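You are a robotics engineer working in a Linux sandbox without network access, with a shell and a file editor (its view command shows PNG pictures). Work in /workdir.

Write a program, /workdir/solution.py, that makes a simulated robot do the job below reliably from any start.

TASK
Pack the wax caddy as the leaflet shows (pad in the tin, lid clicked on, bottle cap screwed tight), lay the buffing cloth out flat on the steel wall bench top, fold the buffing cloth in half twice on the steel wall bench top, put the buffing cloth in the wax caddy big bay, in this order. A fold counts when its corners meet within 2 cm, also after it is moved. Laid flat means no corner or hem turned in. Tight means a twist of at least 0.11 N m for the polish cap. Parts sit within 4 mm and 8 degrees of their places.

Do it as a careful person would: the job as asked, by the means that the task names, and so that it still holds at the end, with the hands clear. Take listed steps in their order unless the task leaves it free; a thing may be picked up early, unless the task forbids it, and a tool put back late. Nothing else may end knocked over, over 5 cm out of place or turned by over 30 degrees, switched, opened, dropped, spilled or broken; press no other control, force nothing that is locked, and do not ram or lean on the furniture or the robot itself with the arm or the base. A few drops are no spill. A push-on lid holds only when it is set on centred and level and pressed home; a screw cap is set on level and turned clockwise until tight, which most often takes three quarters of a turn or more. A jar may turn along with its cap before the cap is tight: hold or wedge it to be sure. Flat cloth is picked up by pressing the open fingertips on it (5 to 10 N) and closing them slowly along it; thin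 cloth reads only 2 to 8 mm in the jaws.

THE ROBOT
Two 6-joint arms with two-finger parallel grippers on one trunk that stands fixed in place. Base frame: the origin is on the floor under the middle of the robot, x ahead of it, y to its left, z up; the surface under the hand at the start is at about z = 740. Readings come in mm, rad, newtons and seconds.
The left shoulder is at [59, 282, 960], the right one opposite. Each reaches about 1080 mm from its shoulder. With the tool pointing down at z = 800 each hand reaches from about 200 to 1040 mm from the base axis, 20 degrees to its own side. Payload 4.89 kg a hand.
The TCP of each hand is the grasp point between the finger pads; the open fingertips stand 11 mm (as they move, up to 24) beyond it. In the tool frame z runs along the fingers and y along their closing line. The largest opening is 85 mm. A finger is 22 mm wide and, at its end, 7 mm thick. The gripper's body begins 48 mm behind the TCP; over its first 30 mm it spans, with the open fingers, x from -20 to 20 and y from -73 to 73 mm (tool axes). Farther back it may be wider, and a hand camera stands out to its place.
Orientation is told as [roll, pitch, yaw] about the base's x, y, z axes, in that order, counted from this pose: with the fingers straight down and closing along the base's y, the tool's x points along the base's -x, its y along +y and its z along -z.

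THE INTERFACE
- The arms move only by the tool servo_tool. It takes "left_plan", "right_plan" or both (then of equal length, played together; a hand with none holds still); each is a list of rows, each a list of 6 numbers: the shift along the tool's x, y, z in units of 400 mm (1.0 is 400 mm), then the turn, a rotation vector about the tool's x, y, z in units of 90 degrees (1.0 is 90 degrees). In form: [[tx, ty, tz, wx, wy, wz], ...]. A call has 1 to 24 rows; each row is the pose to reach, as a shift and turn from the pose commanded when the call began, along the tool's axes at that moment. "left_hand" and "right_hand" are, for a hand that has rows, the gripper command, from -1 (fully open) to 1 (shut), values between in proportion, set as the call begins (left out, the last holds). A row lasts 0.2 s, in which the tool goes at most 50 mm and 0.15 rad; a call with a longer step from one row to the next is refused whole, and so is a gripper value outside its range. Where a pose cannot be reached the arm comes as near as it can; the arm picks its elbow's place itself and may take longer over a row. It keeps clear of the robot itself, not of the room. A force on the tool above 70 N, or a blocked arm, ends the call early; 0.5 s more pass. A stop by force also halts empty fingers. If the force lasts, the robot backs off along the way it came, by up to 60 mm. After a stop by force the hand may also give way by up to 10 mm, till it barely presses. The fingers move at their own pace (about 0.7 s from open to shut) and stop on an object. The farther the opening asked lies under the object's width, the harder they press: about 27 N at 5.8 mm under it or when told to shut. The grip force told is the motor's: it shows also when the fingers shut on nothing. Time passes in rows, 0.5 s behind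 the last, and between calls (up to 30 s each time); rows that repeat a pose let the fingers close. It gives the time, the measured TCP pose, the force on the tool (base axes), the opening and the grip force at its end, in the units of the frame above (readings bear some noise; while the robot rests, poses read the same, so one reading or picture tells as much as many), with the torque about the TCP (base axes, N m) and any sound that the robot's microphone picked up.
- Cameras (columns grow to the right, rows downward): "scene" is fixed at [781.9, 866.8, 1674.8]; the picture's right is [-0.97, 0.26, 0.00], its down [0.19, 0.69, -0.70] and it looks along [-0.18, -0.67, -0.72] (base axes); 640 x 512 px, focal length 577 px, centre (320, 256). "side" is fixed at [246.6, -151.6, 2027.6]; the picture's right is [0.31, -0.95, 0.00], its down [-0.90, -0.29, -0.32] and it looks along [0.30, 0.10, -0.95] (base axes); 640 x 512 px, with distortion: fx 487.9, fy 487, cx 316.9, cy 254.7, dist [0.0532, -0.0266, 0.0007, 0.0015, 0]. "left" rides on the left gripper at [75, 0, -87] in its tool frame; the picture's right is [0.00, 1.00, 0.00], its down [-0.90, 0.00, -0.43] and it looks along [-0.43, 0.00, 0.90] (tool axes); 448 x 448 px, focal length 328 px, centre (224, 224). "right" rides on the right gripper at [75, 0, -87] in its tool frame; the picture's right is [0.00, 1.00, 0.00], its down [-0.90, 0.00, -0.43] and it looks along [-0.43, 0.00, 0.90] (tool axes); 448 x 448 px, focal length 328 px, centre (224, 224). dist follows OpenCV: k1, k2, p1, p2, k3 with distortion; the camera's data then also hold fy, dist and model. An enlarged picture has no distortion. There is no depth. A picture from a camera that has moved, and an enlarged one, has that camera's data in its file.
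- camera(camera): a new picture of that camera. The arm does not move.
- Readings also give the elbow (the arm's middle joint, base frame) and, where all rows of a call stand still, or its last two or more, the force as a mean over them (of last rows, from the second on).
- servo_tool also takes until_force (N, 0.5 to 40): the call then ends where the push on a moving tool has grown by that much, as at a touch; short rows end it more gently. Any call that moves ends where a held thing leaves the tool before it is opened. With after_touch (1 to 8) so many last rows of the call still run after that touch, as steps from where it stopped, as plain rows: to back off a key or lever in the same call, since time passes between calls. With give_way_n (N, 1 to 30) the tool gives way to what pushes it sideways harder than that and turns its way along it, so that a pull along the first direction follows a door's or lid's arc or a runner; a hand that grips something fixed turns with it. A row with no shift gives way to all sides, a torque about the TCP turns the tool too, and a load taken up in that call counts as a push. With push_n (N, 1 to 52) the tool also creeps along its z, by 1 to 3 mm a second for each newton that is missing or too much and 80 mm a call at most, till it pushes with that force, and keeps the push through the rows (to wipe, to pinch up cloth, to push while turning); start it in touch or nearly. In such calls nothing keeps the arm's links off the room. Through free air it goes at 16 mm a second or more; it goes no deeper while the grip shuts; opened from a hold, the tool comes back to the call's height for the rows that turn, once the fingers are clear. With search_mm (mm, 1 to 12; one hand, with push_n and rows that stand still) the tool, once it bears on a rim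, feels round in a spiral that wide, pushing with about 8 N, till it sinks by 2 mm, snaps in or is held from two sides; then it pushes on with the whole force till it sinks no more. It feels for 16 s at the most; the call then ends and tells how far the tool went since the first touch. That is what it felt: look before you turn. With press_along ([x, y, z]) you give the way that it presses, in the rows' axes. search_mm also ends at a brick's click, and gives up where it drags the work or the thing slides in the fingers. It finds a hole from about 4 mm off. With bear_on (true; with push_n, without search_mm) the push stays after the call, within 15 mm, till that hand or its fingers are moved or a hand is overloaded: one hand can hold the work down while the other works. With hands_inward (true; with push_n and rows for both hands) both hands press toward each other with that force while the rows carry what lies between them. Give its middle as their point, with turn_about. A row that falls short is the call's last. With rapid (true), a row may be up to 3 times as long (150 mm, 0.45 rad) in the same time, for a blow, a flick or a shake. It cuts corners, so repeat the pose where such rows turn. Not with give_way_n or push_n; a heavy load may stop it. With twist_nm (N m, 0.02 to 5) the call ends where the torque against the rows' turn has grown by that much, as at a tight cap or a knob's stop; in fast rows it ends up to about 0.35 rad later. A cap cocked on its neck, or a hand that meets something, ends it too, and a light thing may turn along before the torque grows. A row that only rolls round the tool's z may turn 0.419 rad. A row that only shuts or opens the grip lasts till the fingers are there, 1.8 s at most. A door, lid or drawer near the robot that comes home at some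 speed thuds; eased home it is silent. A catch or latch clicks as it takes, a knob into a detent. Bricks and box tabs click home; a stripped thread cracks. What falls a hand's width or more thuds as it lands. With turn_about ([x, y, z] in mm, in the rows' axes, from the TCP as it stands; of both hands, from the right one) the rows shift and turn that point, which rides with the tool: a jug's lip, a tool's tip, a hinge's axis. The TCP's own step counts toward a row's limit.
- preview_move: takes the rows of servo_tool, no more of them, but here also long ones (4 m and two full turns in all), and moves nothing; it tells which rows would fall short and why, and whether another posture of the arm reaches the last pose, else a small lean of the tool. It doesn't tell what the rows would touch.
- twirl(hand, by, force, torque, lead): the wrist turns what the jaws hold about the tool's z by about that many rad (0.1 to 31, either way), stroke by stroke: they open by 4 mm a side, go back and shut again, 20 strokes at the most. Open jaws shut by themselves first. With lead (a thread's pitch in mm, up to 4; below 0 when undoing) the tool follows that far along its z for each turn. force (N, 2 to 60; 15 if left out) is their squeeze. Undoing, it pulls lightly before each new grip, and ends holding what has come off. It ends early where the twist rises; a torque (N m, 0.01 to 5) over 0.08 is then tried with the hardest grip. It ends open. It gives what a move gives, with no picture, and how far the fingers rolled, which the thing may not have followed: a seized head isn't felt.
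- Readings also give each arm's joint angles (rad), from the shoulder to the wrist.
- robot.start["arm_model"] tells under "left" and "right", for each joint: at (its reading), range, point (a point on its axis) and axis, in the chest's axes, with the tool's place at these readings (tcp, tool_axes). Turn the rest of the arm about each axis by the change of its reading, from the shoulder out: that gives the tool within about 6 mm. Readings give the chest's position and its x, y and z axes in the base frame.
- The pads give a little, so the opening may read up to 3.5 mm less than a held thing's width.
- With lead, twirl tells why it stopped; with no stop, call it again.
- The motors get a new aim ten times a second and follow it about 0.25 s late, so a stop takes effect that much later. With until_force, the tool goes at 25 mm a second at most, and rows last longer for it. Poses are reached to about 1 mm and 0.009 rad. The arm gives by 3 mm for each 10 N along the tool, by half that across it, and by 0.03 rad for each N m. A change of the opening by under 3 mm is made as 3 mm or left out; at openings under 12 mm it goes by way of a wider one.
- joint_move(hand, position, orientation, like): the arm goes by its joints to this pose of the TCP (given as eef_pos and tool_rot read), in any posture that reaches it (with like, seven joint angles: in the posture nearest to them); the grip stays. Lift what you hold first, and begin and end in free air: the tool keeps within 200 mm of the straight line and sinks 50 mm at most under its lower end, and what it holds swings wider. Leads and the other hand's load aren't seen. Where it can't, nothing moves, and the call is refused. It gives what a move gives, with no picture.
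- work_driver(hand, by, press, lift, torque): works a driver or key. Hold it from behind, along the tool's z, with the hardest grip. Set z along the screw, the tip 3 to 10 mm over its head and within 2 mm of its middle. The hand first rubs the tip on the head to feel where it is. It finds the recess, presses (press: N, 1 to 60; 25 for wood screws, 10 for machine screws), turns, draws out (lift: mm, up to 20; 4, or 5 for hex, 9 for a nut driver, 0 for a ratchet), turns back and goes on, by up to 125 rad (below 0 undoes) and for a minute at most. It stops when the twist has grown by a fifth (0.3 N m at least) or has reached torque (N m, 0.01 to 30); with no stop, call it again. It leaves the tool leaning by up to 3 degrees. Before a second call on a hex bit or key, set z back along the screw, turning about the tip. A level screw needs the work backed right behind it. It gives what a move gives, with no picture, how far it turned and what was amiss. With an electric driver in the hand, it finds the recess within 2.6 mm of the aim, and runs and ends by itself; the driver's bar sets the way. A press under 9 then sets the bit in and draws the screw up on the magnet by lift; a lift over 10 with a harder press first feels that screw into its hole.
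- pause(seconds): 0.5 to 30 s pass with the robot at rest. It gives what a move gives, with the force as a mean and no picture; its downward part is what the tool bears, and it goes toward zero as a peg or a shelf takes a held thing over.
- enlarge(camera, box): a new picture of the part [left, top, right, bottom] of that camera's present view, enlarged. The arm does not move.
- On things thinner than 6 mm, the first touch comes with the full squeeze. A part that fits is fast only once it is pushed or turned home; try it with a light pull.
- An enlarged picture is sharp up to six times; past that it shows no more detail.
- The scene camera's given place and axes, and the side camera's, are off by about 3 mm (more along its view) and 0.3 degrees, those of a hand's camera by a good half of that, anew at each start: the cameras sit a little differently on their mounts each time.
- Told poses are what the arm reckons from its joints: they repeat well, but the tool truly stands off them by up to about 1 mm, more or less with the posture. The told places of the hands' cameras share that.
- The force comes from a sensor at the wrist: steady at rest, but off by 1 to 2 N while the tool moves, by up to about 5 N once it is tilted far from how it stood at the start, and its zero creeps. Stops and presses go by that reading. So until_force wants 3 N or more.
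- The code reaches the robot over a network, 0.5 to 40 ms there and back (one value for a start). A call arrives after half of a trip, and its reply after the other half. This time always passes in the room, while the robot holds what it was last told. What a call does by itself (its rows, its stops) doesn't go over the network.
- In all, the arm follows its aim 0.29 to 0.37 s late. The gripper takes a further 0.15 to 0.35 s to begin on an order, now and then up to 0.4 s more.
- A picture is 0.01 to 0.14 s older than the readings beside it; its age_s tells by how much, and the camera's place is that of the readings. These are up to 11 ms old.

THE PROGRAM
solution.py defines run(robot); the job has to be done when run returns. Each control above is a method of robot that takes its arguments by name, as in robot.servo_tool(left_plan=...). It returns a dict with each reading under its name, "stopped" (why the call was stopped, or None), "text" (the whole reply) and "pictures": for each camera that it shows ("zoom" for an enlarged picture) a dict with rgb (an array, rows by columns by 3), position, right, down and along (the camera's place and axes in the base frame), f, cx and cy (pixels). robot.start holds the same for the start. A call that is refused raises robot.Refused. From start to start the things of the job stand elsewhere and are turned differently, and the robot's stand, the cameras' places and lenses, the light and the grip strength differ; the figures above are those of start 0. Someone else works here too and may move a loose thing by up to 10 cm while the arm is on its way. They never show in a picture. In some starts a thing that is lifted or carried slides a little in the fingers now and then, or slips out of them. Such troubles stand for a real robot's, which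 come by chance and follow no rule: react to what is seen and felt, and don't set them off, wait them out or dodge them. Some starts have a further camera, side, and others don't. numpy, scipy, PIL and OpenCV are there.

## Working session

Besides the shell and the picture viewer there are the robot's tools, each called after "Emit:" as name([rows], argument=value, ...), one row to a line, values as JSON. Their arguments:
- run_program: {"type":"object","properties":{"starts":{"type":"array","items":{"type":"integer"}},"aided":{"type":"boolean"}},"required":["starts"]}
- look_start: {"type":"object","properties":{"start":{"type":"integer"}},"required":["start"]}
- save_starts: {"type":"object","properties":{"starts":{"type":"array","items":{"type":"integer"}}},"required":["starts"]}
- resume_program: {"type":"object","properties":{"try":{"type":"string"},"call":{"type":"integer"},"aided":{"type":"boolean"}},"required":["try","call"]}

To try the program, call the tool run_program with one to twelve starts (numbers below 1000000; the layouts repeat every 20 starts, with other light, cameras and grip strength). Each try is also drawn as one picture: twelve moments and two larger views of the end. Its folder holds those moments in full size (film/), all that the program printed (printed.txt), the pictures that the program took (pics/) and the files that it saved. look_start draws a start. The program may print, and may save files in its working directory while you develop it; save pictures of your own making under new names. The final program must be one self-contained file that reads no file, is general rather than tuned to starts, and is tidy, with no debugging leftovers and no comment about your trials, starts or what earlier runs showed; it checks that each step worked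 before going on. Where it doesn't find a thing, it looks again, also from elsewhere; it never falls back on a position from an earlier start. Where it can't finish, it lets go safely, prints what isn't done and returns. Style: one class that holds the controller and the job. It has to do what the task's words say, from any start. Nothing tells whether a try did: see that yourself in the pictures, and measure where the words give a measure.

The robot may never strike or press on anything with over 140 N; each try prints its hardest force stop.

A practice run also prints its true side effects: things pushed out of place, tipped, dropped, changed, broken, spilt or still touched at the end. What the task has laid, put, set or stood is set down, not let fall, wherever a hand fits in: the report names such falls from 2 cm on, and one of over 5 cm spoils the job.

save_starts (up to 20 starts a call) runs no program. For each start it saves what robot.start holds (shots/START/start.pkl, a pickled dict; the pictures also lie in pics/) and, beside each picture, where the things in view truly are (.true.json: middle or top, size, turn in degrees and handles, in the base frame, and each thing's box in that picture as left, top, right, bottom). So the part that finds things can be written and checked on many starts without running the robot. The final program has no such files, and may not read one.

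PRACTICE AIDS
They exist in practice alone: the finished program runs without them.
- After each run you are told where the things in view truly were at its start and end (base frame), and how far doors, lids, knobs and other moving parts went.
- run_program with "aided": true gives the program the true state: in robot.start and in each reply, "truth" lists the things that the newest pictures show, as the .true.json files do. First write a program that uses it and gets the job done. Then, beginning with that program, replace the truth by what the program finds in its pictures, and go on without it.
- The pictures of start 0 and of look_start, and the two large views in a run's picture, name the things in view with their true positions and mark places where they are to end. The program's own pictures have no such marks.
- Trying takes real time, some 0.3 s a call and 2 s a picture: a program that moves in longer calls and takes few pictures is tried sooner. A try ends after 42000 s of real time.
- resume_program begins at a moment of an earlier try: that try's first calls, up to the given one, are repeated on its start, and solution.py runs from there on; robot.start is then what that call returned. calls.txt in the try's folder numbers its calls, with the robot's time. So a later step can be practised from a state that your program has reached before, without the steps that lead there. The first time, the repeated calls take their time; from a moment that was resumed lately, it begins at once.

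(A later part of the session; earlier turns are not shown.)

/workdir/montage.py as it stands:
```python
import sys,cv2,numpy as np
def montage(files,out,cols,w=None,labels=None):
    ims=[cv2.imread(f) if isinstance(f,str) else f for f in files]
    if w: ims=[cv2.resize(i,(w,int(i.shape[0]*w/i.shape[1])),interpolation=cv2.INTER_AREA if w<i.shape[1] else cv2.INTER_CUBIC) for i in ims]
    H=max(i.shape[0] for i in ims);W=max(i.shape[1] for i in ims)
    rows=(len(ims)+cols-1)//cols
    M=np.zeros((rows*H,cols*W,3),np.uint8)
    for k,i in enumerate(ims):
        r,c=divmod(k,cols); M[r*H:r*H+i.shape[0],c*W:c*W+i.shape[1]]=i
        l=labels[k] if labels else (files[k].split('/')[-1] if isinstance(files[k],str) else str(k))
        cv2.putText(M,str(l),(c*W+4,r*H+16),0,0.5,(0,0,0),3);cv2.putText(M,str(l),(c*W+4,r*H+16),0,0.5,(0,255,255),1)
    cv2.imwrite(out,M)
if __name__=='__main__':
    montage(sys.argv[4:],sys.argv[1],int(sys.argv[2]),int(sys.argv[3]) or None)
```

View /workdir/v/scenes.png

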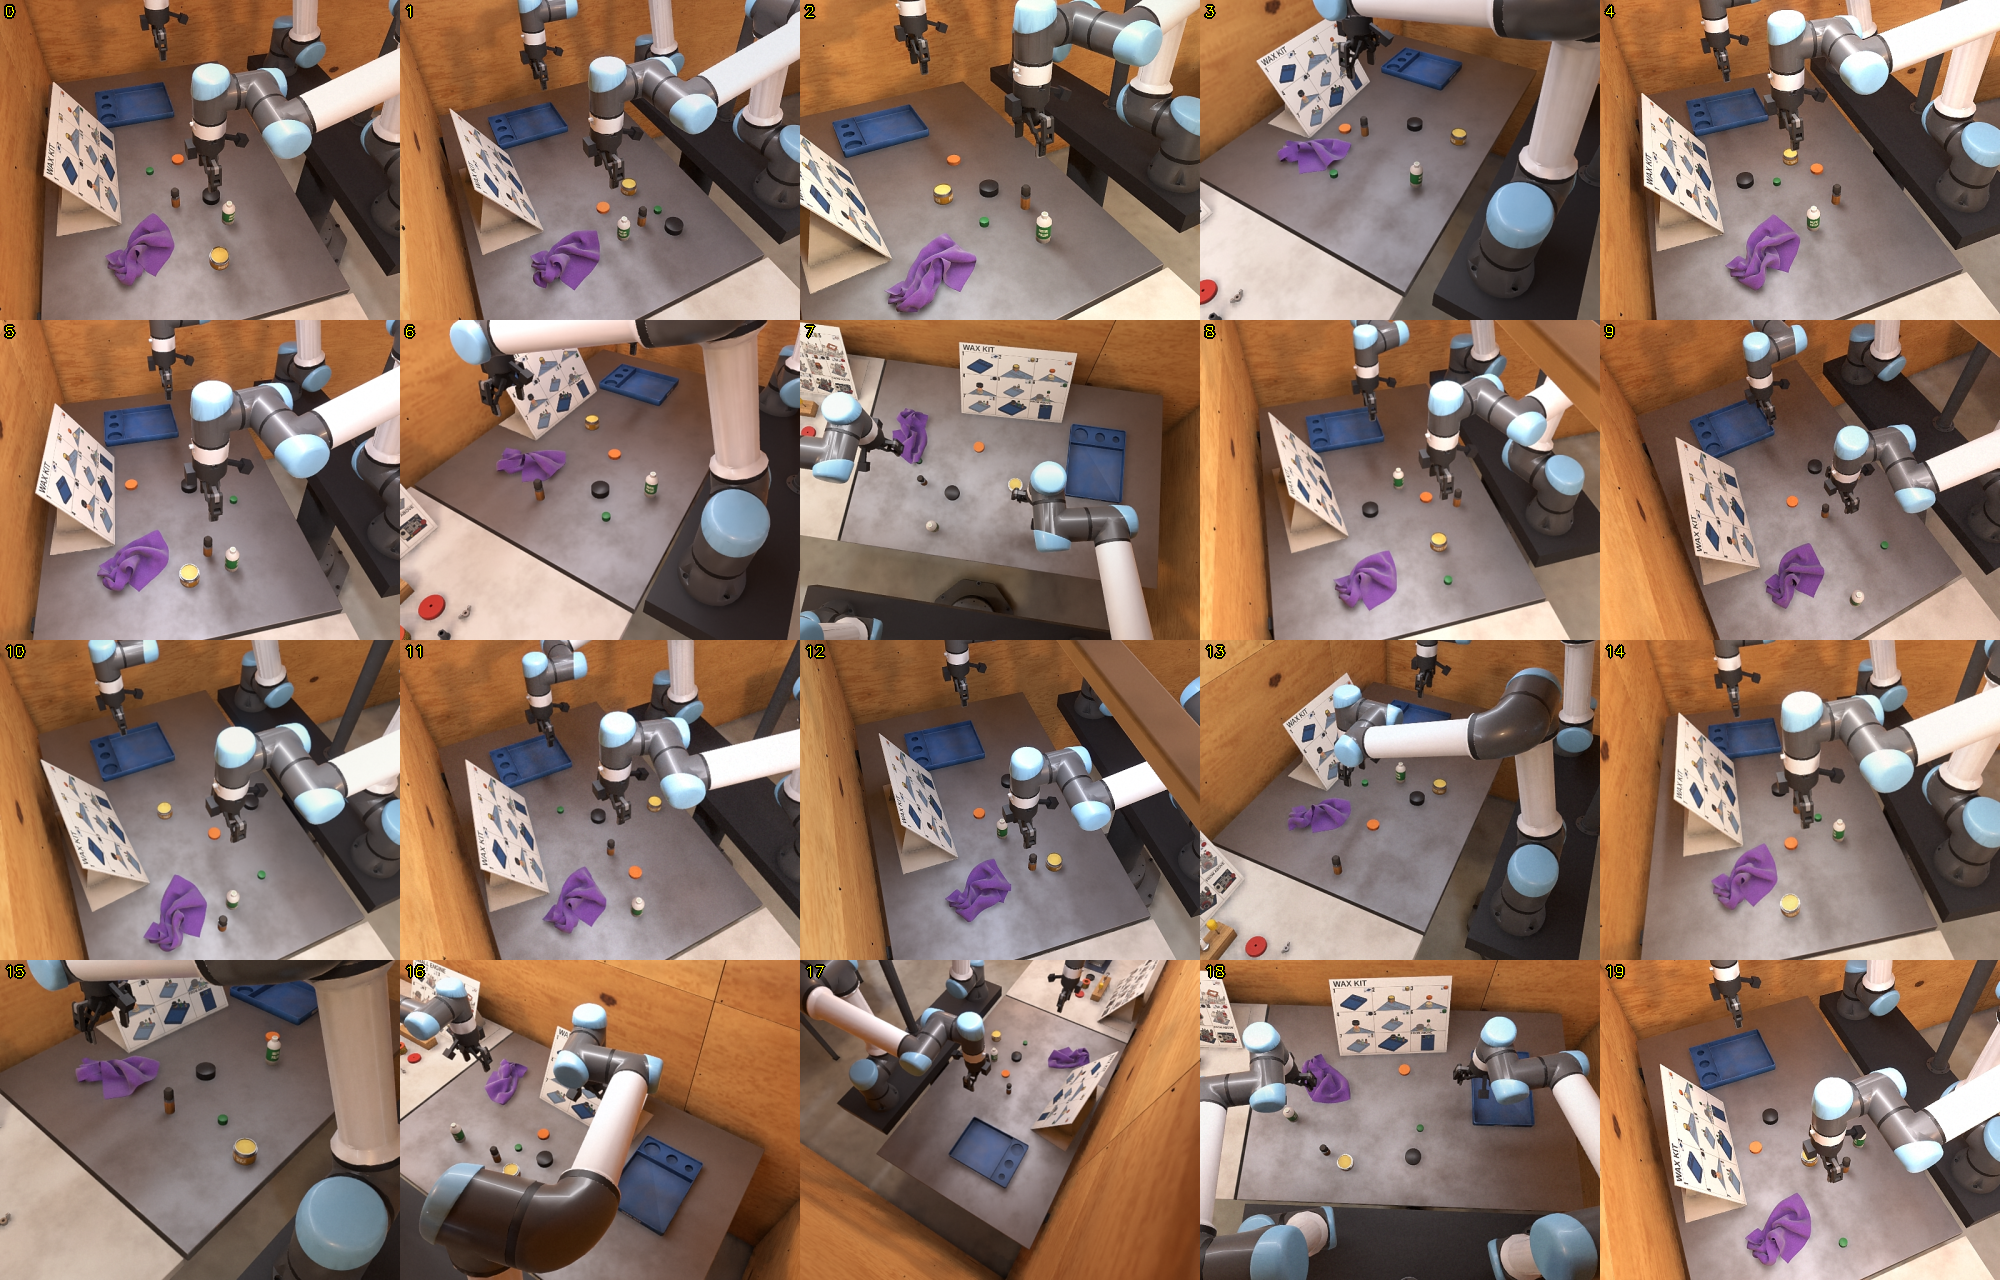

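View /workdir/v/lefts.png

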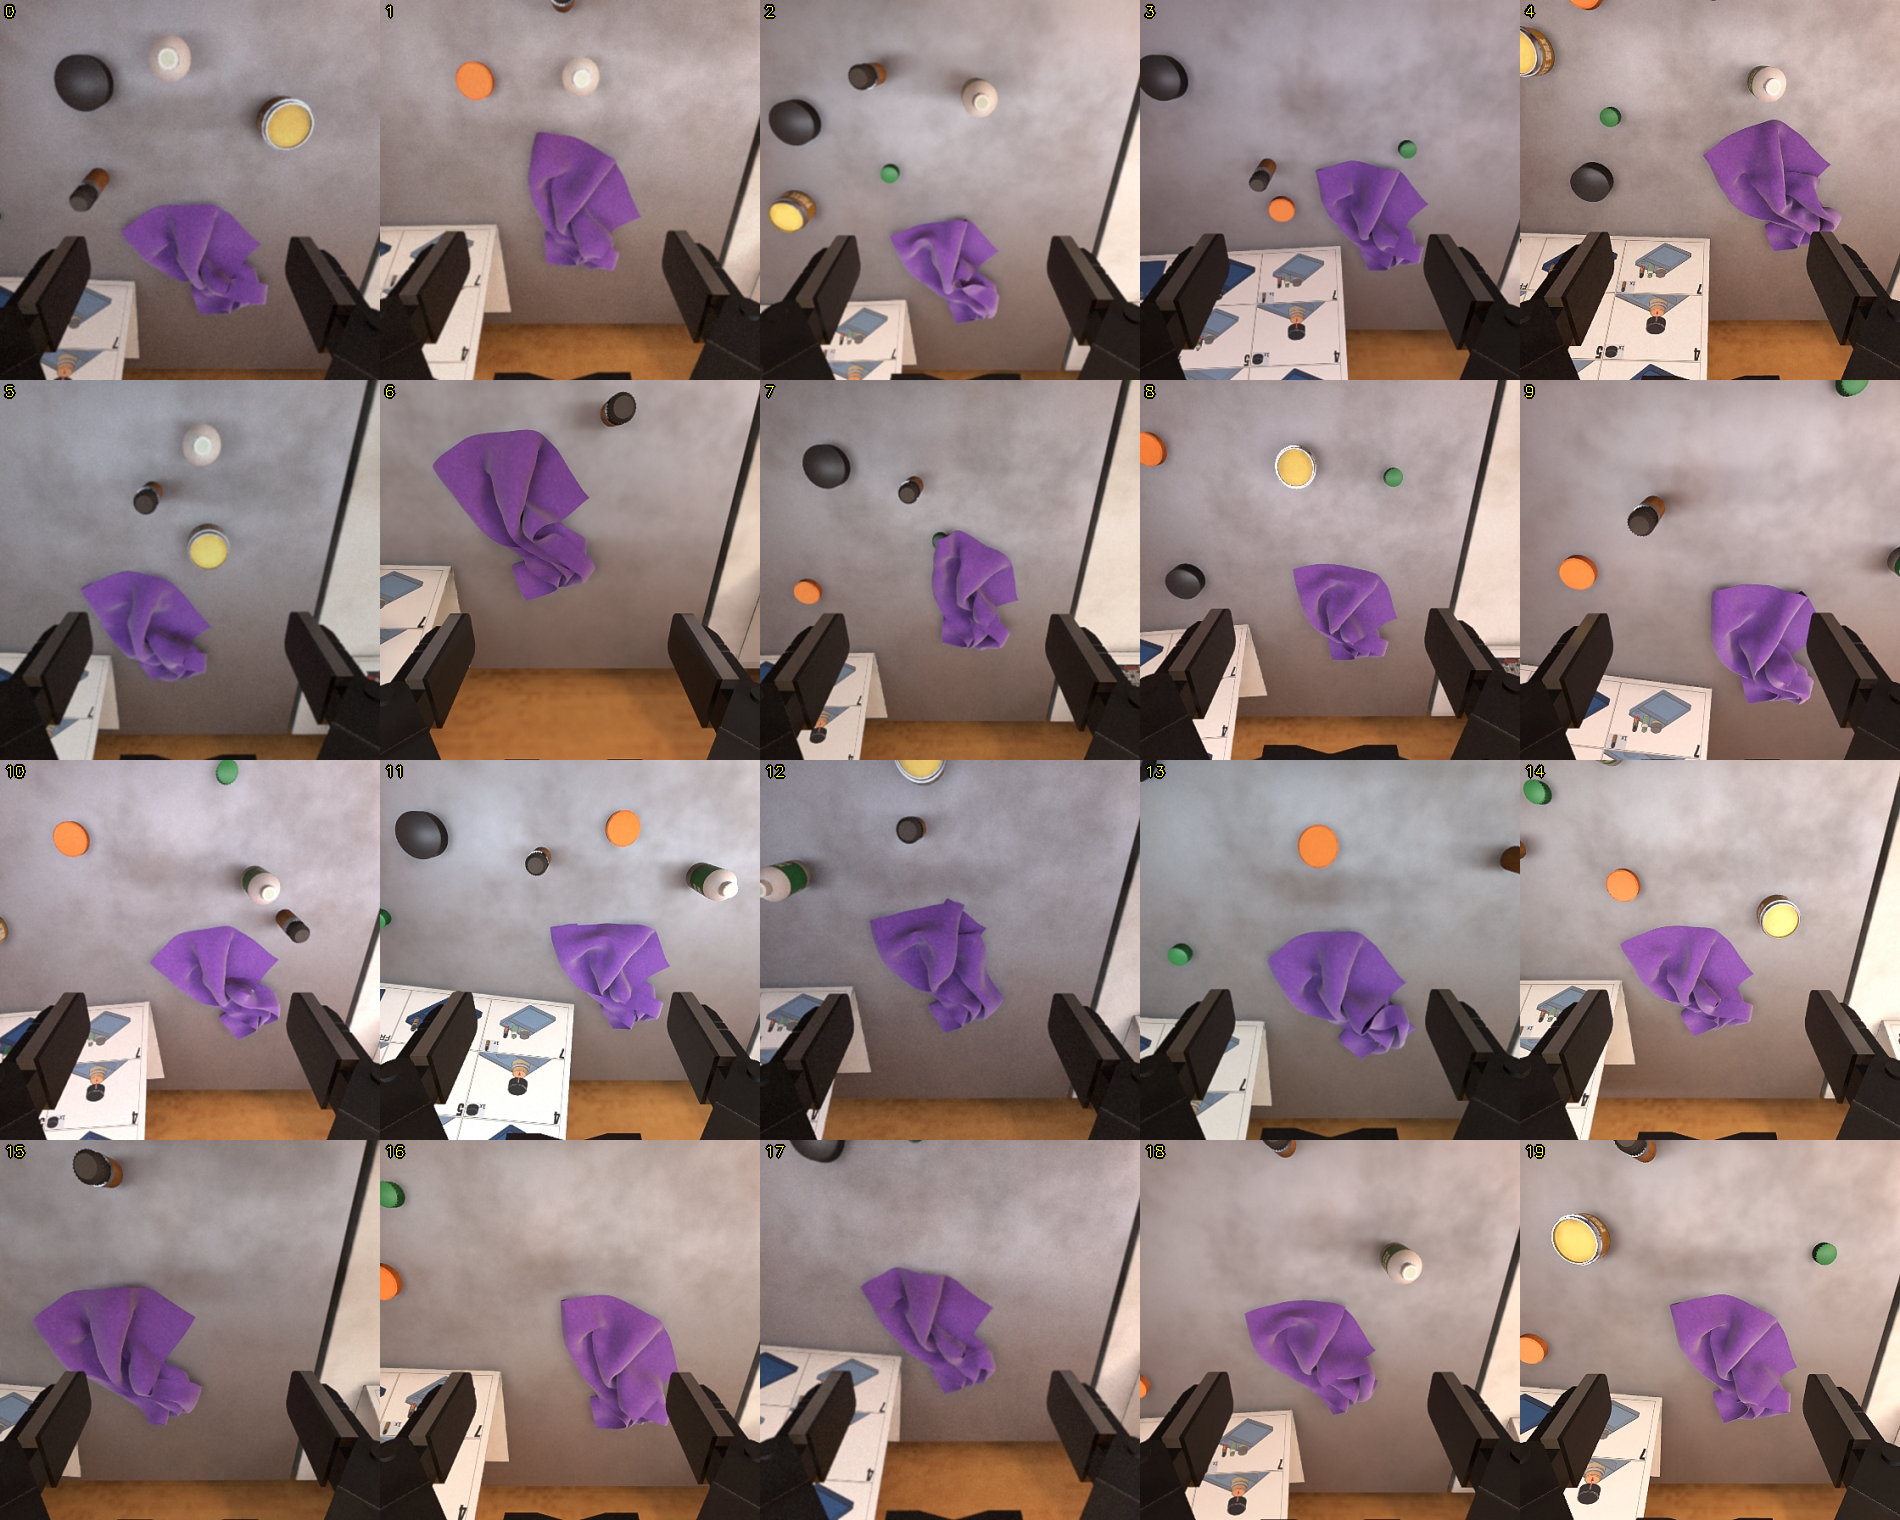

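View /workdir/v/rights.png

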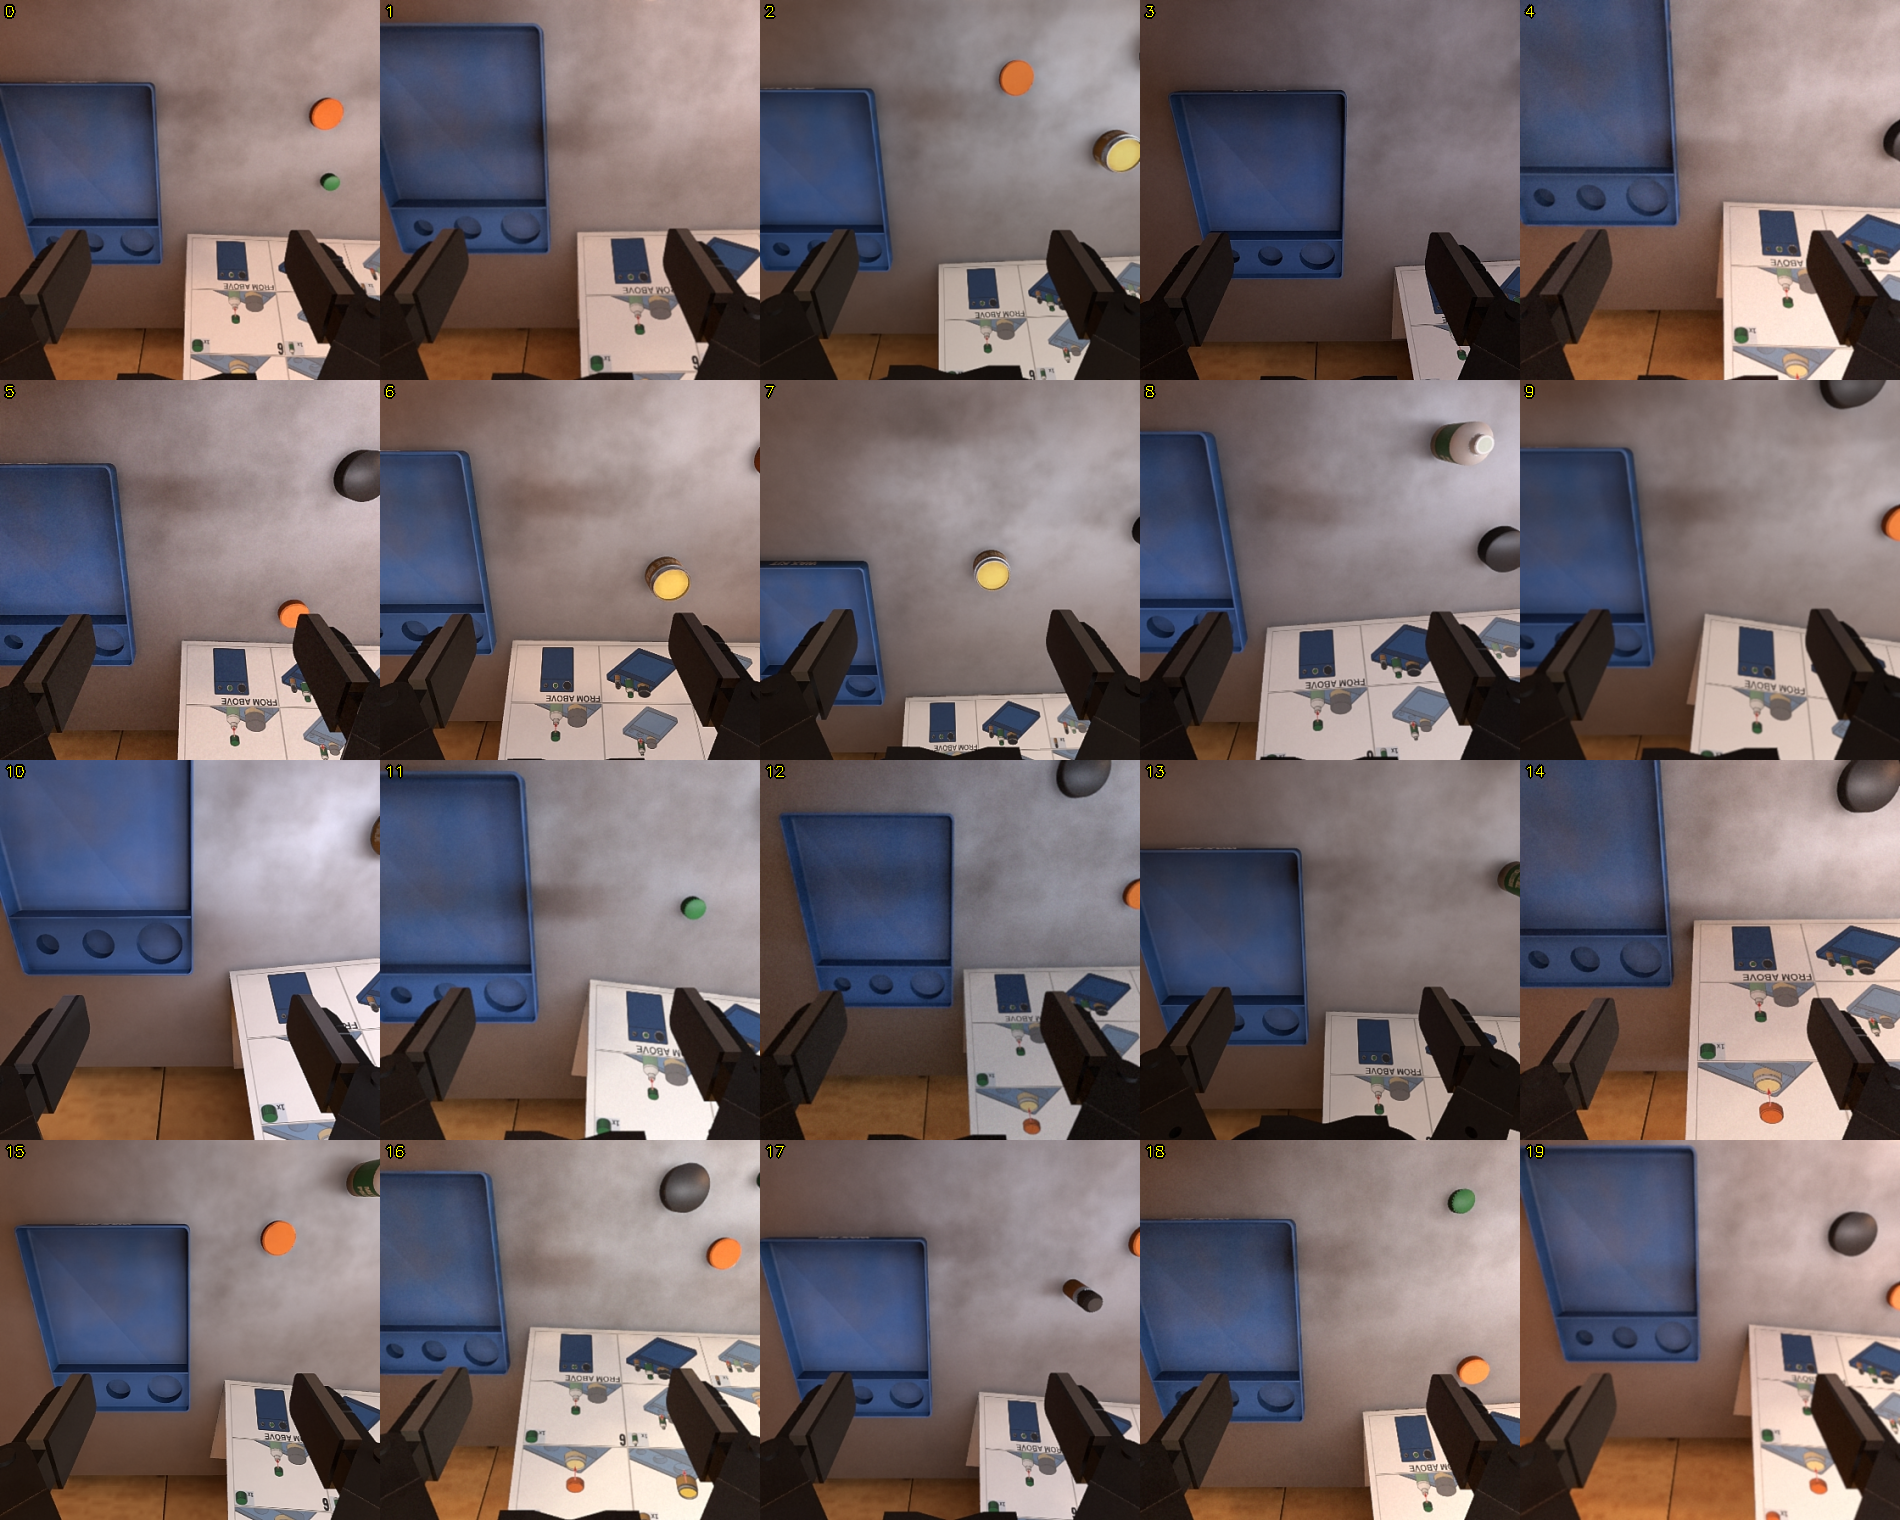

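```bash
cd /workdir; cat > solution.py <<'E'
import numpy as np, cv2
def run(robot):
    def save(n,p): cv2.imwrite(n+'.png',p['rgb'][:,:,::-1])
    r=robot.enlarge(camera='side',box=[268,70,448,220]); print(r['text']); print(r.keys()); print({k:(v if k!='rgb' else v.shape) for k,v in r['pictures']['zoom'].items()})
    r=robot.enlarge(camera='side',box=[270,85,370,165])
    r=robot.enlarge(camera='side',box=[345,105,445,185])
    r=robot.enlarge(camera='side',box=[270,125,370,205])
    r=robot.enlarge(camera='side',box=[335,140,435,220])
    r=robot.enlarge(camera='scene',box=[260,280,390,440])
    r=robot.enlarge(camera='scene',box=[150,120,290,220])
    r=robot.enlarge(camera='scene',box=[160,330,300,470])
    r=robot.enlarge(camera='left',box=[130,230,330,380])
    r=robot.servo_tool(left_plan=[[0,0,0.02,0,0,0]],left_hand=0.0); print(r['text'], r.keys(), r['pictures'].keys())
    r=robot.preview_move(left_plan=[[0,-1.5,0.02,0,0,0]]); print(r)
    print([a for a in dir(robot) if not a.startswith('_')])
E
```

```text
(no output)
```

Emit:
run_program(starts=[0], aided=true)

```text
start 0: the program ran to its end; ended at 2 s after 11 calls; force stops 0; side effects: none; picture: runs/002_start0/film.png
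truly, at the start (base frame, mm): paste wax tin middle [597.0, 390.0, 759.0], turned 129.0 degrees; polish bottle middle [530.0, 265.0, 784.0], turned 117.0 degrees; detail brush middle [672.0, 163.0, 778.0], turned -102.0 degrees; applicator pad middle [622.0, -25.0, 748.0], turned 128.0 degrees; wax tin lid middle [555.0, 167.0, 752.0], turned 110.0 degrees; polish cap middle [729.0, 4.0, 748.0], turned -41.0 degrees; buffing cloth middle [817.0, 313.0, 755.0], its own corners [[843.0, 354.0, 741.0], [905.0, 299.0, 758.0], [734.0, 218.0, 742.0], [780.0, 389.0, 741.0]], 30% lying open; steel wall bench top top [680.0, -45.0, 740.0], turned -90.0 degrees; wax caddy big bay top [691.0, -380.0, 744.0], turned -90.0 degrees; wax caddy middle [730.0, -380.0, 755.0], turned -90.0 degrees; leaflet middle [936.0, -19.0, 873.0], turned -93.0 degrees
truly, at the end (base frame, mm): paste wax tin middle [597.0, 390.0, 759.0], turned 129.0 degrees; polish bottle middle [530.0, 265.0, 784.0], turned 117.0 degrees; detail brush middle [672.0, 163.0, 778.0], turned -102.0 degrees; applicator pad middle [622.0, -25.0, 748.0], turned 128.0 degrees; wax tin lid middle [555.0, 167.0, 752.0], turned 110.0 degrees; polish cap middle [729.0, 4.0, 748.0], turned -41.0 degrees; buffing cloth middle [817.0, 313.0, 755.0], its own corners [[843.0, 354.0, 741.0], [905.0, 299.0, 758.0], [734.0, 218.0, 742.0], [780.0, 389.0, 741.0]], 30% lying open; steel wall bench top top [680.0, -45.0, 740.0], turned -90.0 degrees; wax caddy big bay top [691.0, -380.0, 744.0], turned -90.0 degrees; wax caddy middle [730.0, -380.0, 755.0], turned -90.0 degrees; leaflet middle [936.0, -19.0, 873.0], turned -93.0 degrees
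.0]] dict_keys(['stopped', 'text', 't', 'left_eef_pos', 'left_tool_rot', 'left_contact_force', 'left_wrist_torque', 'left_opening', 'left_grip_force', 'left_joint angles', 'left_elbow', 'right_eef_pos', 'right_tool_rot', 'right_contact_force', 'right_wrist_torque', 'right_opening', 'right_grip_force', 'right_joint angles', 'right_elbow', "left joints allow a turn about the tool's z of", 'chest position', 'chest axes', 'truth', 'pictures']) dict_keys([])
{'stopped': None, 'text': 'left hand would fall short: row 1 (row 1: the arm would meet the other arm; short by 173.0 mm and 0.0 rad; no clear posture reaches the last pose from here)', 'left hand would fall short': 'row 1 (row 1: the arm would meet the other arm; short by 173.0 mm and 0.0 rad; no clear posture reaches the last pose from here)', 'truth': [{'name': 'paste wax tin', 'centre': [597.0, 390.0, 759.0], 'size': [56.0, 56.0, 38.0], 'yaw': 129.0, 'tilt': 0, 'foot_top_z': [740.0, 778.0]}, {'name': 'polish bottle', 'centre': [530.0, 265.0, 784.0], 'size': [38.0, 38.0, 89.0], 'yaw': 117.0, 'tilt': 0, 'foot_top_z': [740.0, 829.0]}, {'name': 'detail brush', 'centre': [672.0, 163.0, 778.0], 'size': [27.0, 27.0, 76.0], 'yaw': -102.0, 'tilt': 0, 'foot_top_z': [740.0, 816.0]}, {'name': 'applicator pad', 'centre': [622.0, -25.0, 748.0], 'size': [44.0, 44.0, 16.0], 'yaw': 128.0, 'tilt': 0, 'foot_top_z': [740.0, 756.0]}, {'name': 'wax tin lid', 'centre': [555.0, 167.0, 752.0], 'size': [58.0, 58.0, 24.0], 'yaw': 110.0, 'tilt': 0, 'foot_top_z': [740.0, 764.0]}, {'name': 'polish cap', 'centre': [729.0, 4.0, 748.0], 'size': [25.0, 25.0, 17.0], 'yaw': -41.0, 'tilt': 0, 'foot_top_z': [740.0, 757.0]}, {'name': 'buffing cloth', 'centre': [817.0, 313.0, 755.0], 'corners': [[905.0, 299.0, 758.0], [848.0, 402.0, 753.0], [709.0, 301.0, 748.0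], [752.0, 184.0, 750.0]], 'top_z': 804.0, 'own_corners': [[843.0, 354.0, 741.0], [905.0, 299.0, 758.0], [734.0, 218.0, 742.0], [780.0, 389.0, 741.0]], 'lies_open': 0.3}, {'name': 'steel wall bench top', 'top': [680.0, -45.0, 740.0], 'size': [1190.0, 780.0], 'yaw': -90.0}, {'name': 'wax caddy big bay', 'top': [691.0, -380.0, 744.0], 'size': [212.0, 212.0], 'yaw': -90.0}, {'name': 'wax caddy', 'centre': [730.0, -380.0, 755.0], 'size': [222.0, 300.0, 30.0], 'yaw': -90.0, 'tilt': 0, 'foot_top_z': [740.0, 770.0]}, {'name': 'leaflet', 'centre': [936.0, -19.0, 873.0], 'size': [420.0, 193.0, 265.0], 'yaw': -93.0, 'tilt': 0, 'foot_top_z': [740.0, 1005.0]}], 'pictures': {}}
['Refused', 'start']
```

```bash
cd /workdir; ls runs/002_start0 runs/002_start0/*/; cat runs/002_start0/calls.txt; head -c 3000 runs/002_start0/printed.txt; python3 montage.py v/a.png 3 660 runs/002_start0/pics/*zoom*.png
```

```text
runs/002_start0:
calls.txt
film
film.png
pics
printed.txt
solution.py

runs/002_start0/film/:
00_0s.png
01_0s.png
02_0s.png
03_0s.png
04_0s.png
05_0s.png
06_2s.png
07_2s.png
08_2s.png
09_2s.png
10_2s.png
11_2s.png

runs/002_start0/pics/:
000_left.json
000_left.png
000_right.json
000_right.png
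000_scene.json
000_scene.png
000_side.json
000_side.png
001_zoom.json
001_zoom.png
002_zoom.json
002_zoom.png
003_zoom.json
003_zoom.png
004_zoom.json
004_zoom.png
005_zoom.json
005_zoom.png
006_zoom.json
006_zoom.png
007_zoom.json
007_zoom.png
008_zoom.json
008_zoom.png
009_zoom.json
009_zoom.png
1 0.1 s enlarge
2 0.1 s enlarge
3 0.2 s enlarge
4 0.2 s enlarge
5 0.3 s enlarge
6 0.3 s enlarge
7 0.4 s enlarge
8 0.4 s enlarge
9 0.5 s enlarge
10 2.0 s servo_tool
11 2.1 s preview_move
3.43 times; it has an f, cx and cy of its own
dict_keys(['stopped', 'text', '3.43 times; it has an f, cx and cy of its own', 'truth', 'pictures'])
{'position': array([ 246.6, -151.6, 2027.6]), 'right': array([ 0.3079, -0.9514,  0.    ]), 'down': array([-0.9028, -0.2922, -0.3156]), 'along': array([ 0.3003,  0.0972, -0.9489]), 'f': 1673.3, 'cx': 180.0, 'cy': 630.6, 'age_s': 0.048, 'rgb': (512, 640, 3)}
t: 2.0
left_eef_pos: [604.7, 282.0, 985.3]
left_tool_rot: [0.0, 0.0, 0.0]
left_contact_force: [0.1, -0.5, -0.7]
left_wrist_torque: [0.08, 0.02, 0.0]
left_opening: 42.1
left_grip_force: 0.0
left_joint angles: [0.007, 0.197, 0.0, 1.765, 1.962, 1.571, 0.007]
left_elbow: [142.9, 412.1, 1377.0]
right_eef_pos: [623.7, -223.0, 1069.5]
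right_tool_rot: [0.0, -0.002, 0.0]
right_contact_force: [-0.2, -0.2, -0.1]
right_wrist_torque: [0.03, -0.03, 0.0]
right_opening: 85.3
right_grip_force: 0.0
right_joint angles: [0.11, 0.225, 0.0, 1.508, 1.733, 1.571, 0.11]
right_elbow: [152.9, -403.0, 1374.0]
left joints allow a turn about the tool's z of: [2.967, -2.967]
chest position: [-0.0, -0.0, 960.2]
chest axes: [[1.0, 0.0, 0.0], [0.0, 1.0, 0.0], [0.0, 0.0, 1.0]] dict_keys(['stopped', 'text', 't', 'left_eef_pos', 'left_tool_rot', 'left_contact_force', 'left_wrist_torque', 'left_opening', 'left_grip_force', 'left_joint angles', 'left_elbow', 'right_eef_pos', 'right_tool_rot', 'right_contact_force', 'right_wrist_torque', 'right_opening', 'right_grip_force', 'right_joint angles', 'right_elbow', "left joints allow a turn about the tool's z of", 'chest position', 'chest axes', 'truth', 'pictures']) dict_keys([])
{'stopped': None, 'text': 'left hand would fall short: row 1 (row 1: the arm would meet the other arm; short by 173.0 mm and 0.0 rad; no clear posture reaches the last pose from here)', 'left hand would fall short': 'row 1 (row 1: the arm would meet the other arm; short by 173.0 mm and 0.0 rad; no clear posture reaches the last pose from here)', 'truth': [{'name': 'paste wax tin', 'centre': [597.0, 390.0, 759.0], 'size': [56.0, 56.0, 38.0], 'yaw': 129.0, 'tilt': 0, 'foot_top_z': [740.0, 778.0]}, {'name': 'polish bottle', 'centre': [530.0, 265.0, 784.0], 'size': [38.0, 38.0, 89.0], 'yaw': 117.0, 'tilt': 0, 'foot_top_z': [740.0, 829.0]}, {'name': 'detail brush', 'centre': [672.0, 163.0, 778.0], 'size': [27.0, 27.0, 76.0], 'yaw': -102.0, 'tilt': 0, 'foot_top_z': [740.0, 816.0]}, {'name': 'applicator pad', 'centre': [622.0, -25.0, 748.0], 'size': [44.0, 44.0, 16.0], 'yaw': 128.0, 'tilt': 0, 'foot_top_z': [740.0, 756.0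]}, {'name': 'wax tin lid', 'centre': [555.0, 167.0, 752.0], 'size': [58.0, 58.0, 24.0], 'yaw': 110.0, 'tilt': 0, 'foot_top_z': [740.0, 764.0]}, {'name': 'polish cap', 'centre': [729.0, 4.0, 748.0], 'size': [25.0, 25.0, 17.0], 'yaw': -41.0, 'tilt': 0, 'foot_top_z': [740.0, 757.0]}, {'name': 'buffing cloth', 'centre': [817.0, 313.0, 755.0], 'corners': [[905.0, 299.0, 758.0], [848.0, 402.0, 753.0], [709.0, 301.0, 748.0], [752.0, 184.0, 750.0]], 'top_z': 804.0, 
```

View /workdir/v/a.png

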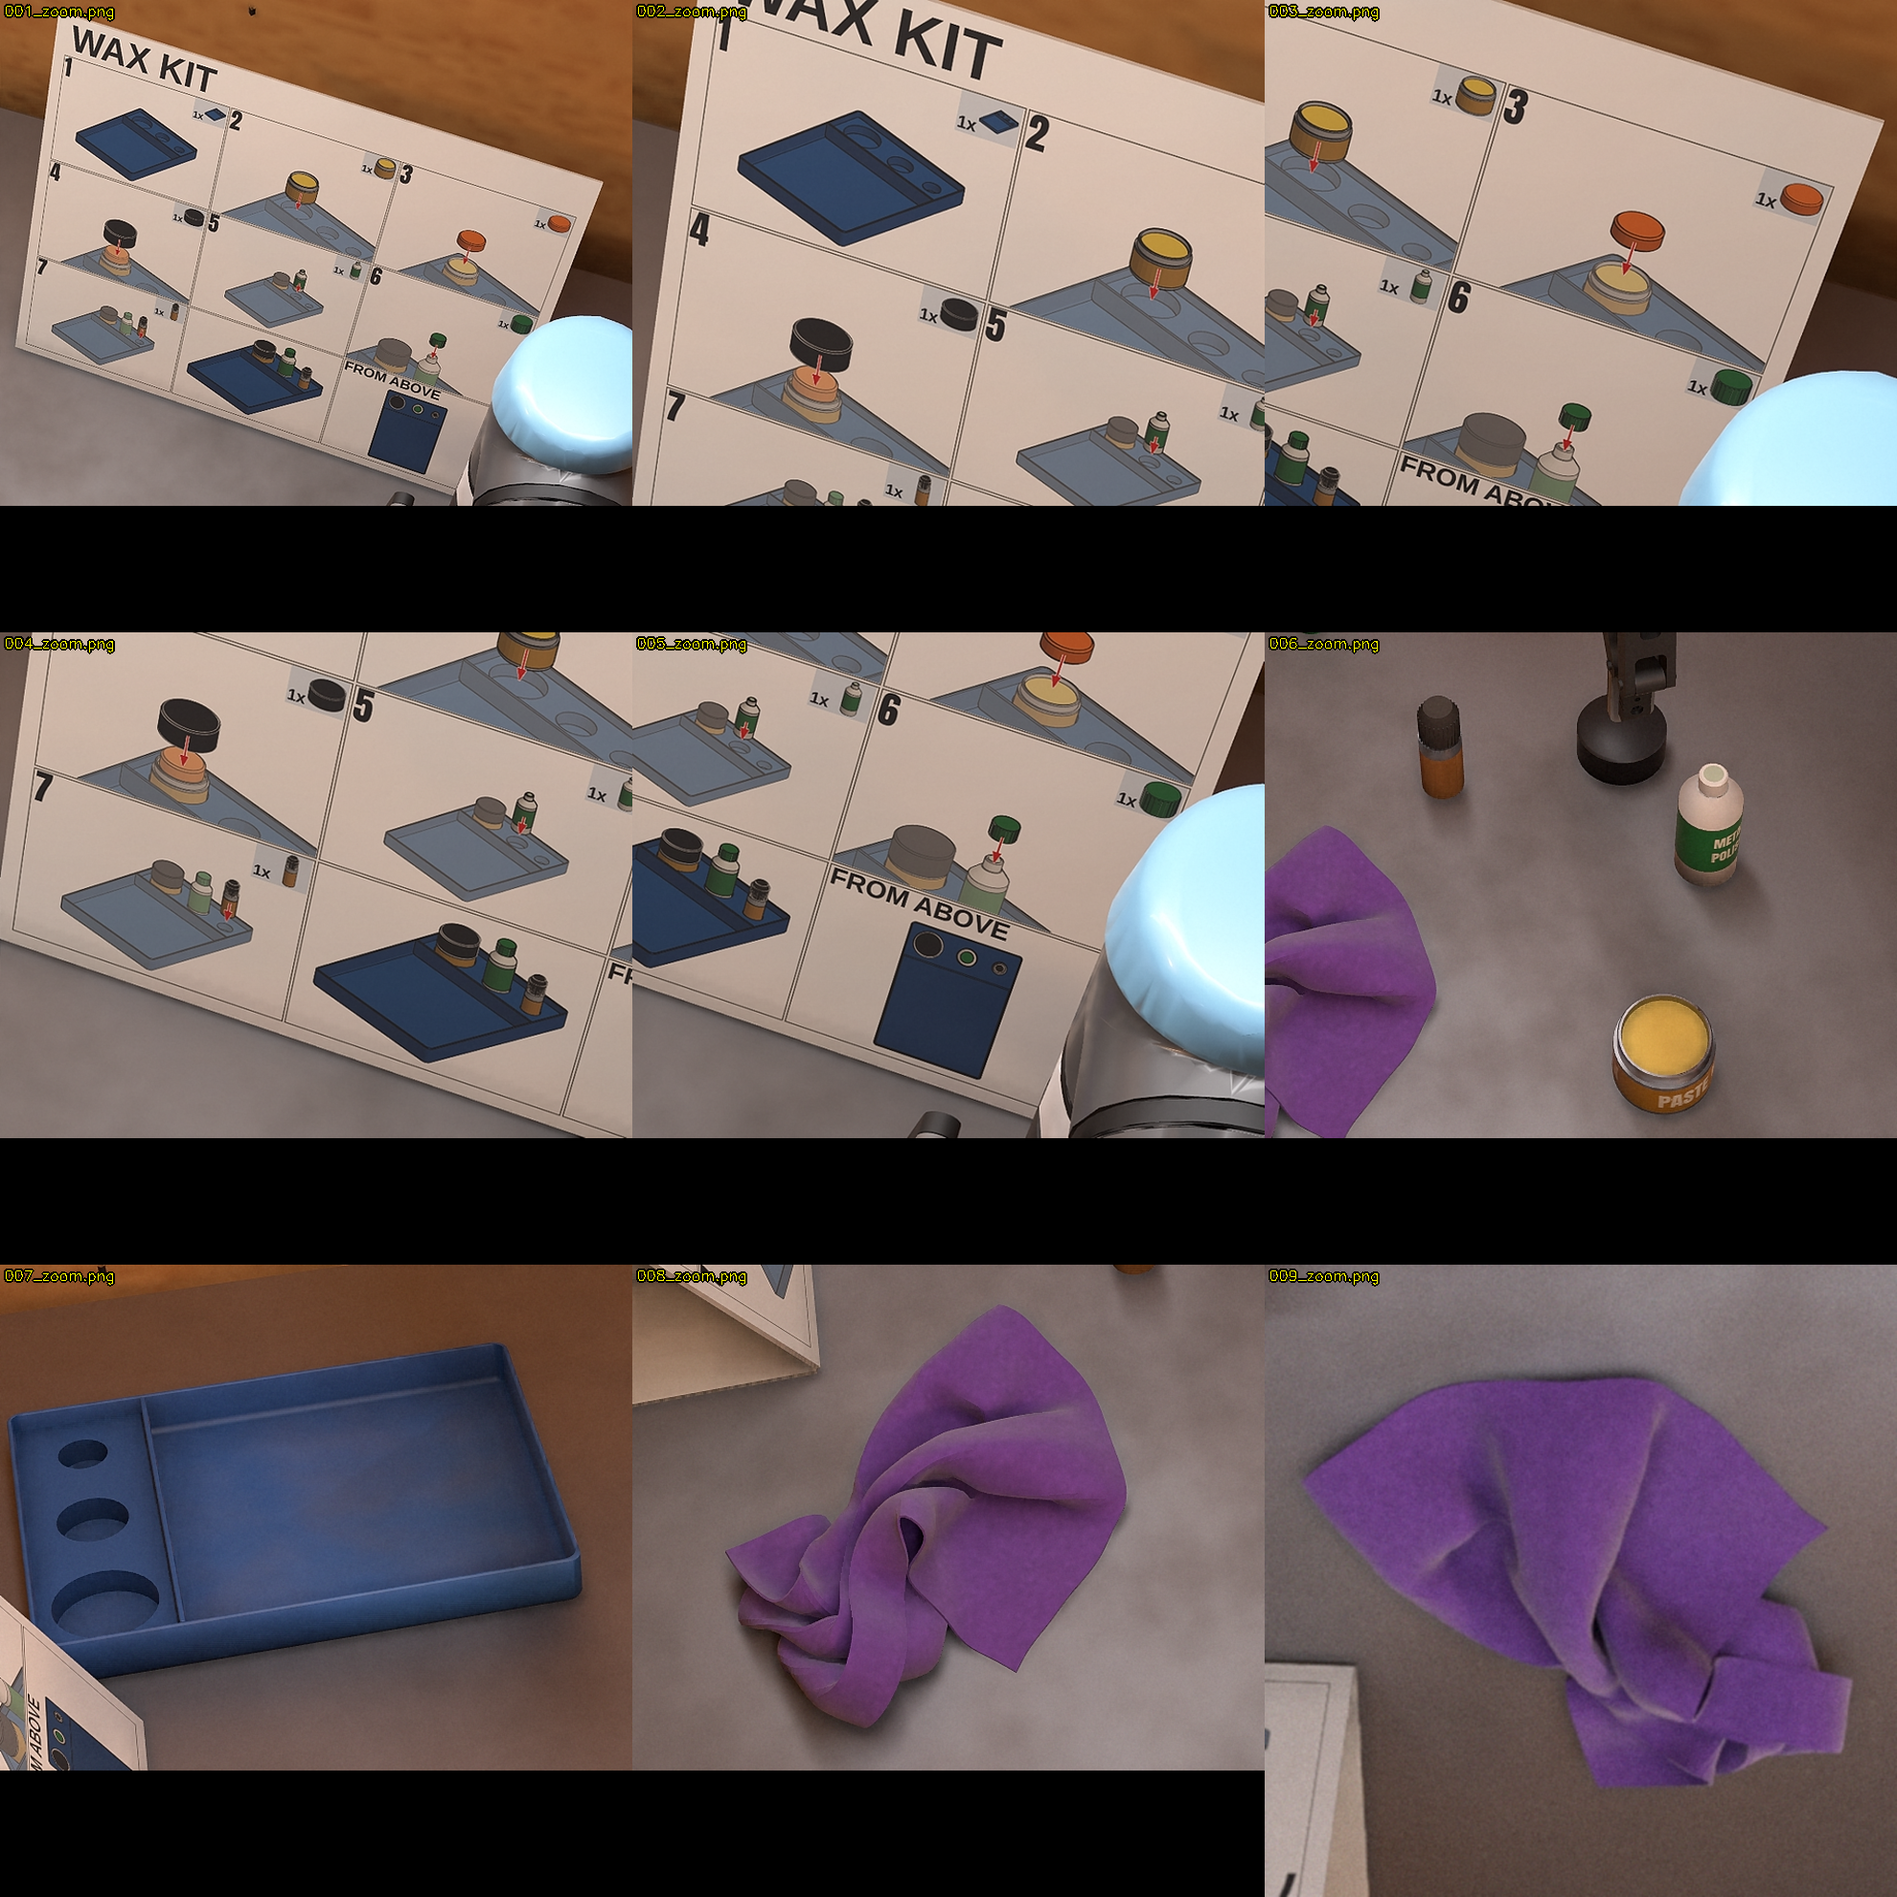

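```bash
cd /workdir
mkdir -p src; cat > src/base.py <<'E'
import numpy as np, cv2
from scipy.spatial.transform import Rotation as Rot
DOWN=np.diag([-1.,1.,-1.])
def ori(yaw,pitch=0.,roll=0.):
    return Rot.from_euler('xyz',[roll,pitch,yaw]).as_matrix()@DOWN
class Base:
    def __init__(s,robot):
        s.robot=robot; s.state={}; s.note(robot.start); s.n=0
    def note(s,r):
        s.state.update({k:v for k,v in r.items() if k!='pictures'}); return r
    def pos(s,h): return np.array(s.state[h+'_eef_pos'],float)
    def rot(s,h): return Rot.from_euler('xyz',s.state[h+'_tool_rot']).as_matrix()@DOWN
    def yaw(s,h): return s.state[h+'_tool_rot'][2]
    def truth(s,name):
        for t in s.state['truth']:
            if t['name']==name: return t
    def say(s,tag,h,r=None):
        st=s.state
        print(tag,'t',st['t'],st[h+'_eef_pos'],st[h+'_tool_rot'],'F',st[h+'_contact_force'],'T',st[h+'_wrist_torque'],'open',st[h+'_opening'],st[h+'_grip_force'],'|',r and r['stopped'], r and [l for l in r['text'].split('\n') if not l.startswith(('t:','left_','right_','chest','left joints','right joints'))])
    def servo(s,plans,grips={},**kw):
        for h,poses in plans.items():
            p0,R0=s.pos(h),s.rot(h)
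            kw[h+'_plan']=[[*map(float,R0.T@(p-p0)/400),*map(float,Rot.from_matrix(R0.T@R).as_rotvec()/(np.pi/2))] for p,R in poses]
        for h,g in grips.items(): kw[h+'_hand']=float(np.clip(1-2*g/85.,-1,1))
        return s.note(s.robot.servo_tool(**kw))
    def go(s,goals,step=40.,turn=.13,grips={},hold=0,**kw):
        """goals: hand -> list of (pos,R) waypoints (same count for both hands)"""
        tracks={h:[] for h in goals}
        last={h:(s.pos(h),s.rot(h)) for h in goals}
        for k in range(len(next(iter(goals.values())))):
            n=1; seg={}
            for h,w in goals.items():
                p,R=w[k]; p=last[h][0] if p is None else np.array(p,float); R=last[h][1] if R is None else R
                v=Rot.from_matrix(last[h][1].T@R).as_rotvec(); seg[h]=(p,R,v)
                n=max(n,int(np.ceil(np.linalg.norm(p-last[h][0])/step)),int(np.ceil(np.linalg.norm(v)/turn)))
            for h,(p,R,v) in seg.items():
                p0,R0=last[h]
                tracks[h]+=[(p0+(p-p0)*i/n,R0@Rot.from_rotvec(v*i/n).as_matrix()) for i in range(1,n+1)]
                last[h]=(p,R)
        for h in tracks: tracks[h]+=[tracks[h][-1]]*hold
        N=len(next(iter(tracks.values())))
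        for i in range(0,N,22):
            r=s.servo({h:t[i:i+22] for h,t in tracks.items()},grips,**kw); grips={}
            if r['stopped']: break
        return r
    def move(s,h,p=None,R=None,grip=None,**kw):
        return s.go({h:[(p,R)]},grips={} if grip is None else {h:grip},**kw)
    def grip(s,h,g,rows=1,**kw):
        return s.servo({h:[(s.pos(h),s.rot(h))]*rows},{h:g},**kw)
    def pic(s,cam):
        return s.note(s.robot.camera(camera=cam))['pictures'][cam]
    def zoom(s,cam,box):
        return s.note(s.robot.enlarge(camera=cam,box=[int(round(b)) for b in box]))['pictures']['zoom']
    def zoom_at(s,cam,p,half):
        c=s.robot.start['pictures'].get(cam) if cam in('scene','side') else None
        if c is None and cam in('scene','side'): c=s.pic(cam)
        if c is None:
            R=s.rot(cam); c=dict(position=s.pos(cam)+R@[75,0,-87],right=R[:,1],down=R@[-.902,0,-.431],along=R@[-.431,0,.902],f=328.,cx=224,cy=224); W=H=448
        else: W,H=640,512
        d=np.array(p)-c['position']; z=d@c['along']; u=c['cx']+c['f']*(d@c['right'])/z; v=c['cy']+c['f']*(d@c['down'])/z; r=half*c['f']/z
        return s.zoom(cam,[max(0,u-r*W/H),max(0,v-r),min(W,u+r*W/H),min(H,v+r)])
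E
cat > exp.py <<'E'
def run(robot):
    s=Base(robot)
    c=np.array([840,-380.,765])
    for yaw in (0,np.pi/2,-np.pi/2):
        if yaw<0: s.move('right',None,ori(0))
        R=ori(yaw)
        r=s.move('right',np.array([c[0],c[1],930])-R@[55,0,0],R); s.say('m','right',r)
        s.pic('right'); s.zoom_at('right',c,115)
        s.zoom_at('scene',s.pos('right')+[0,0,80],170)
    s.zoom_at('scene',s.pos('left')+[0,0,70],130)
    r=s.move('left',[600,100,990],ori(-np.pi/2)); s.say('m','left',r)
    s.zoom_at('scene',s.pos('left')+[0,0,70],130)
    for g in (60,40,20,10,0):
        r=s.grip('left',g); s.say('g','left',r)
    s.zoom_at('scene',s.pos('left')+[0,0,70],130)
    s.pic('left')
E
cat src/base.py exp.py > solution.py
```

```text
(no output)
```

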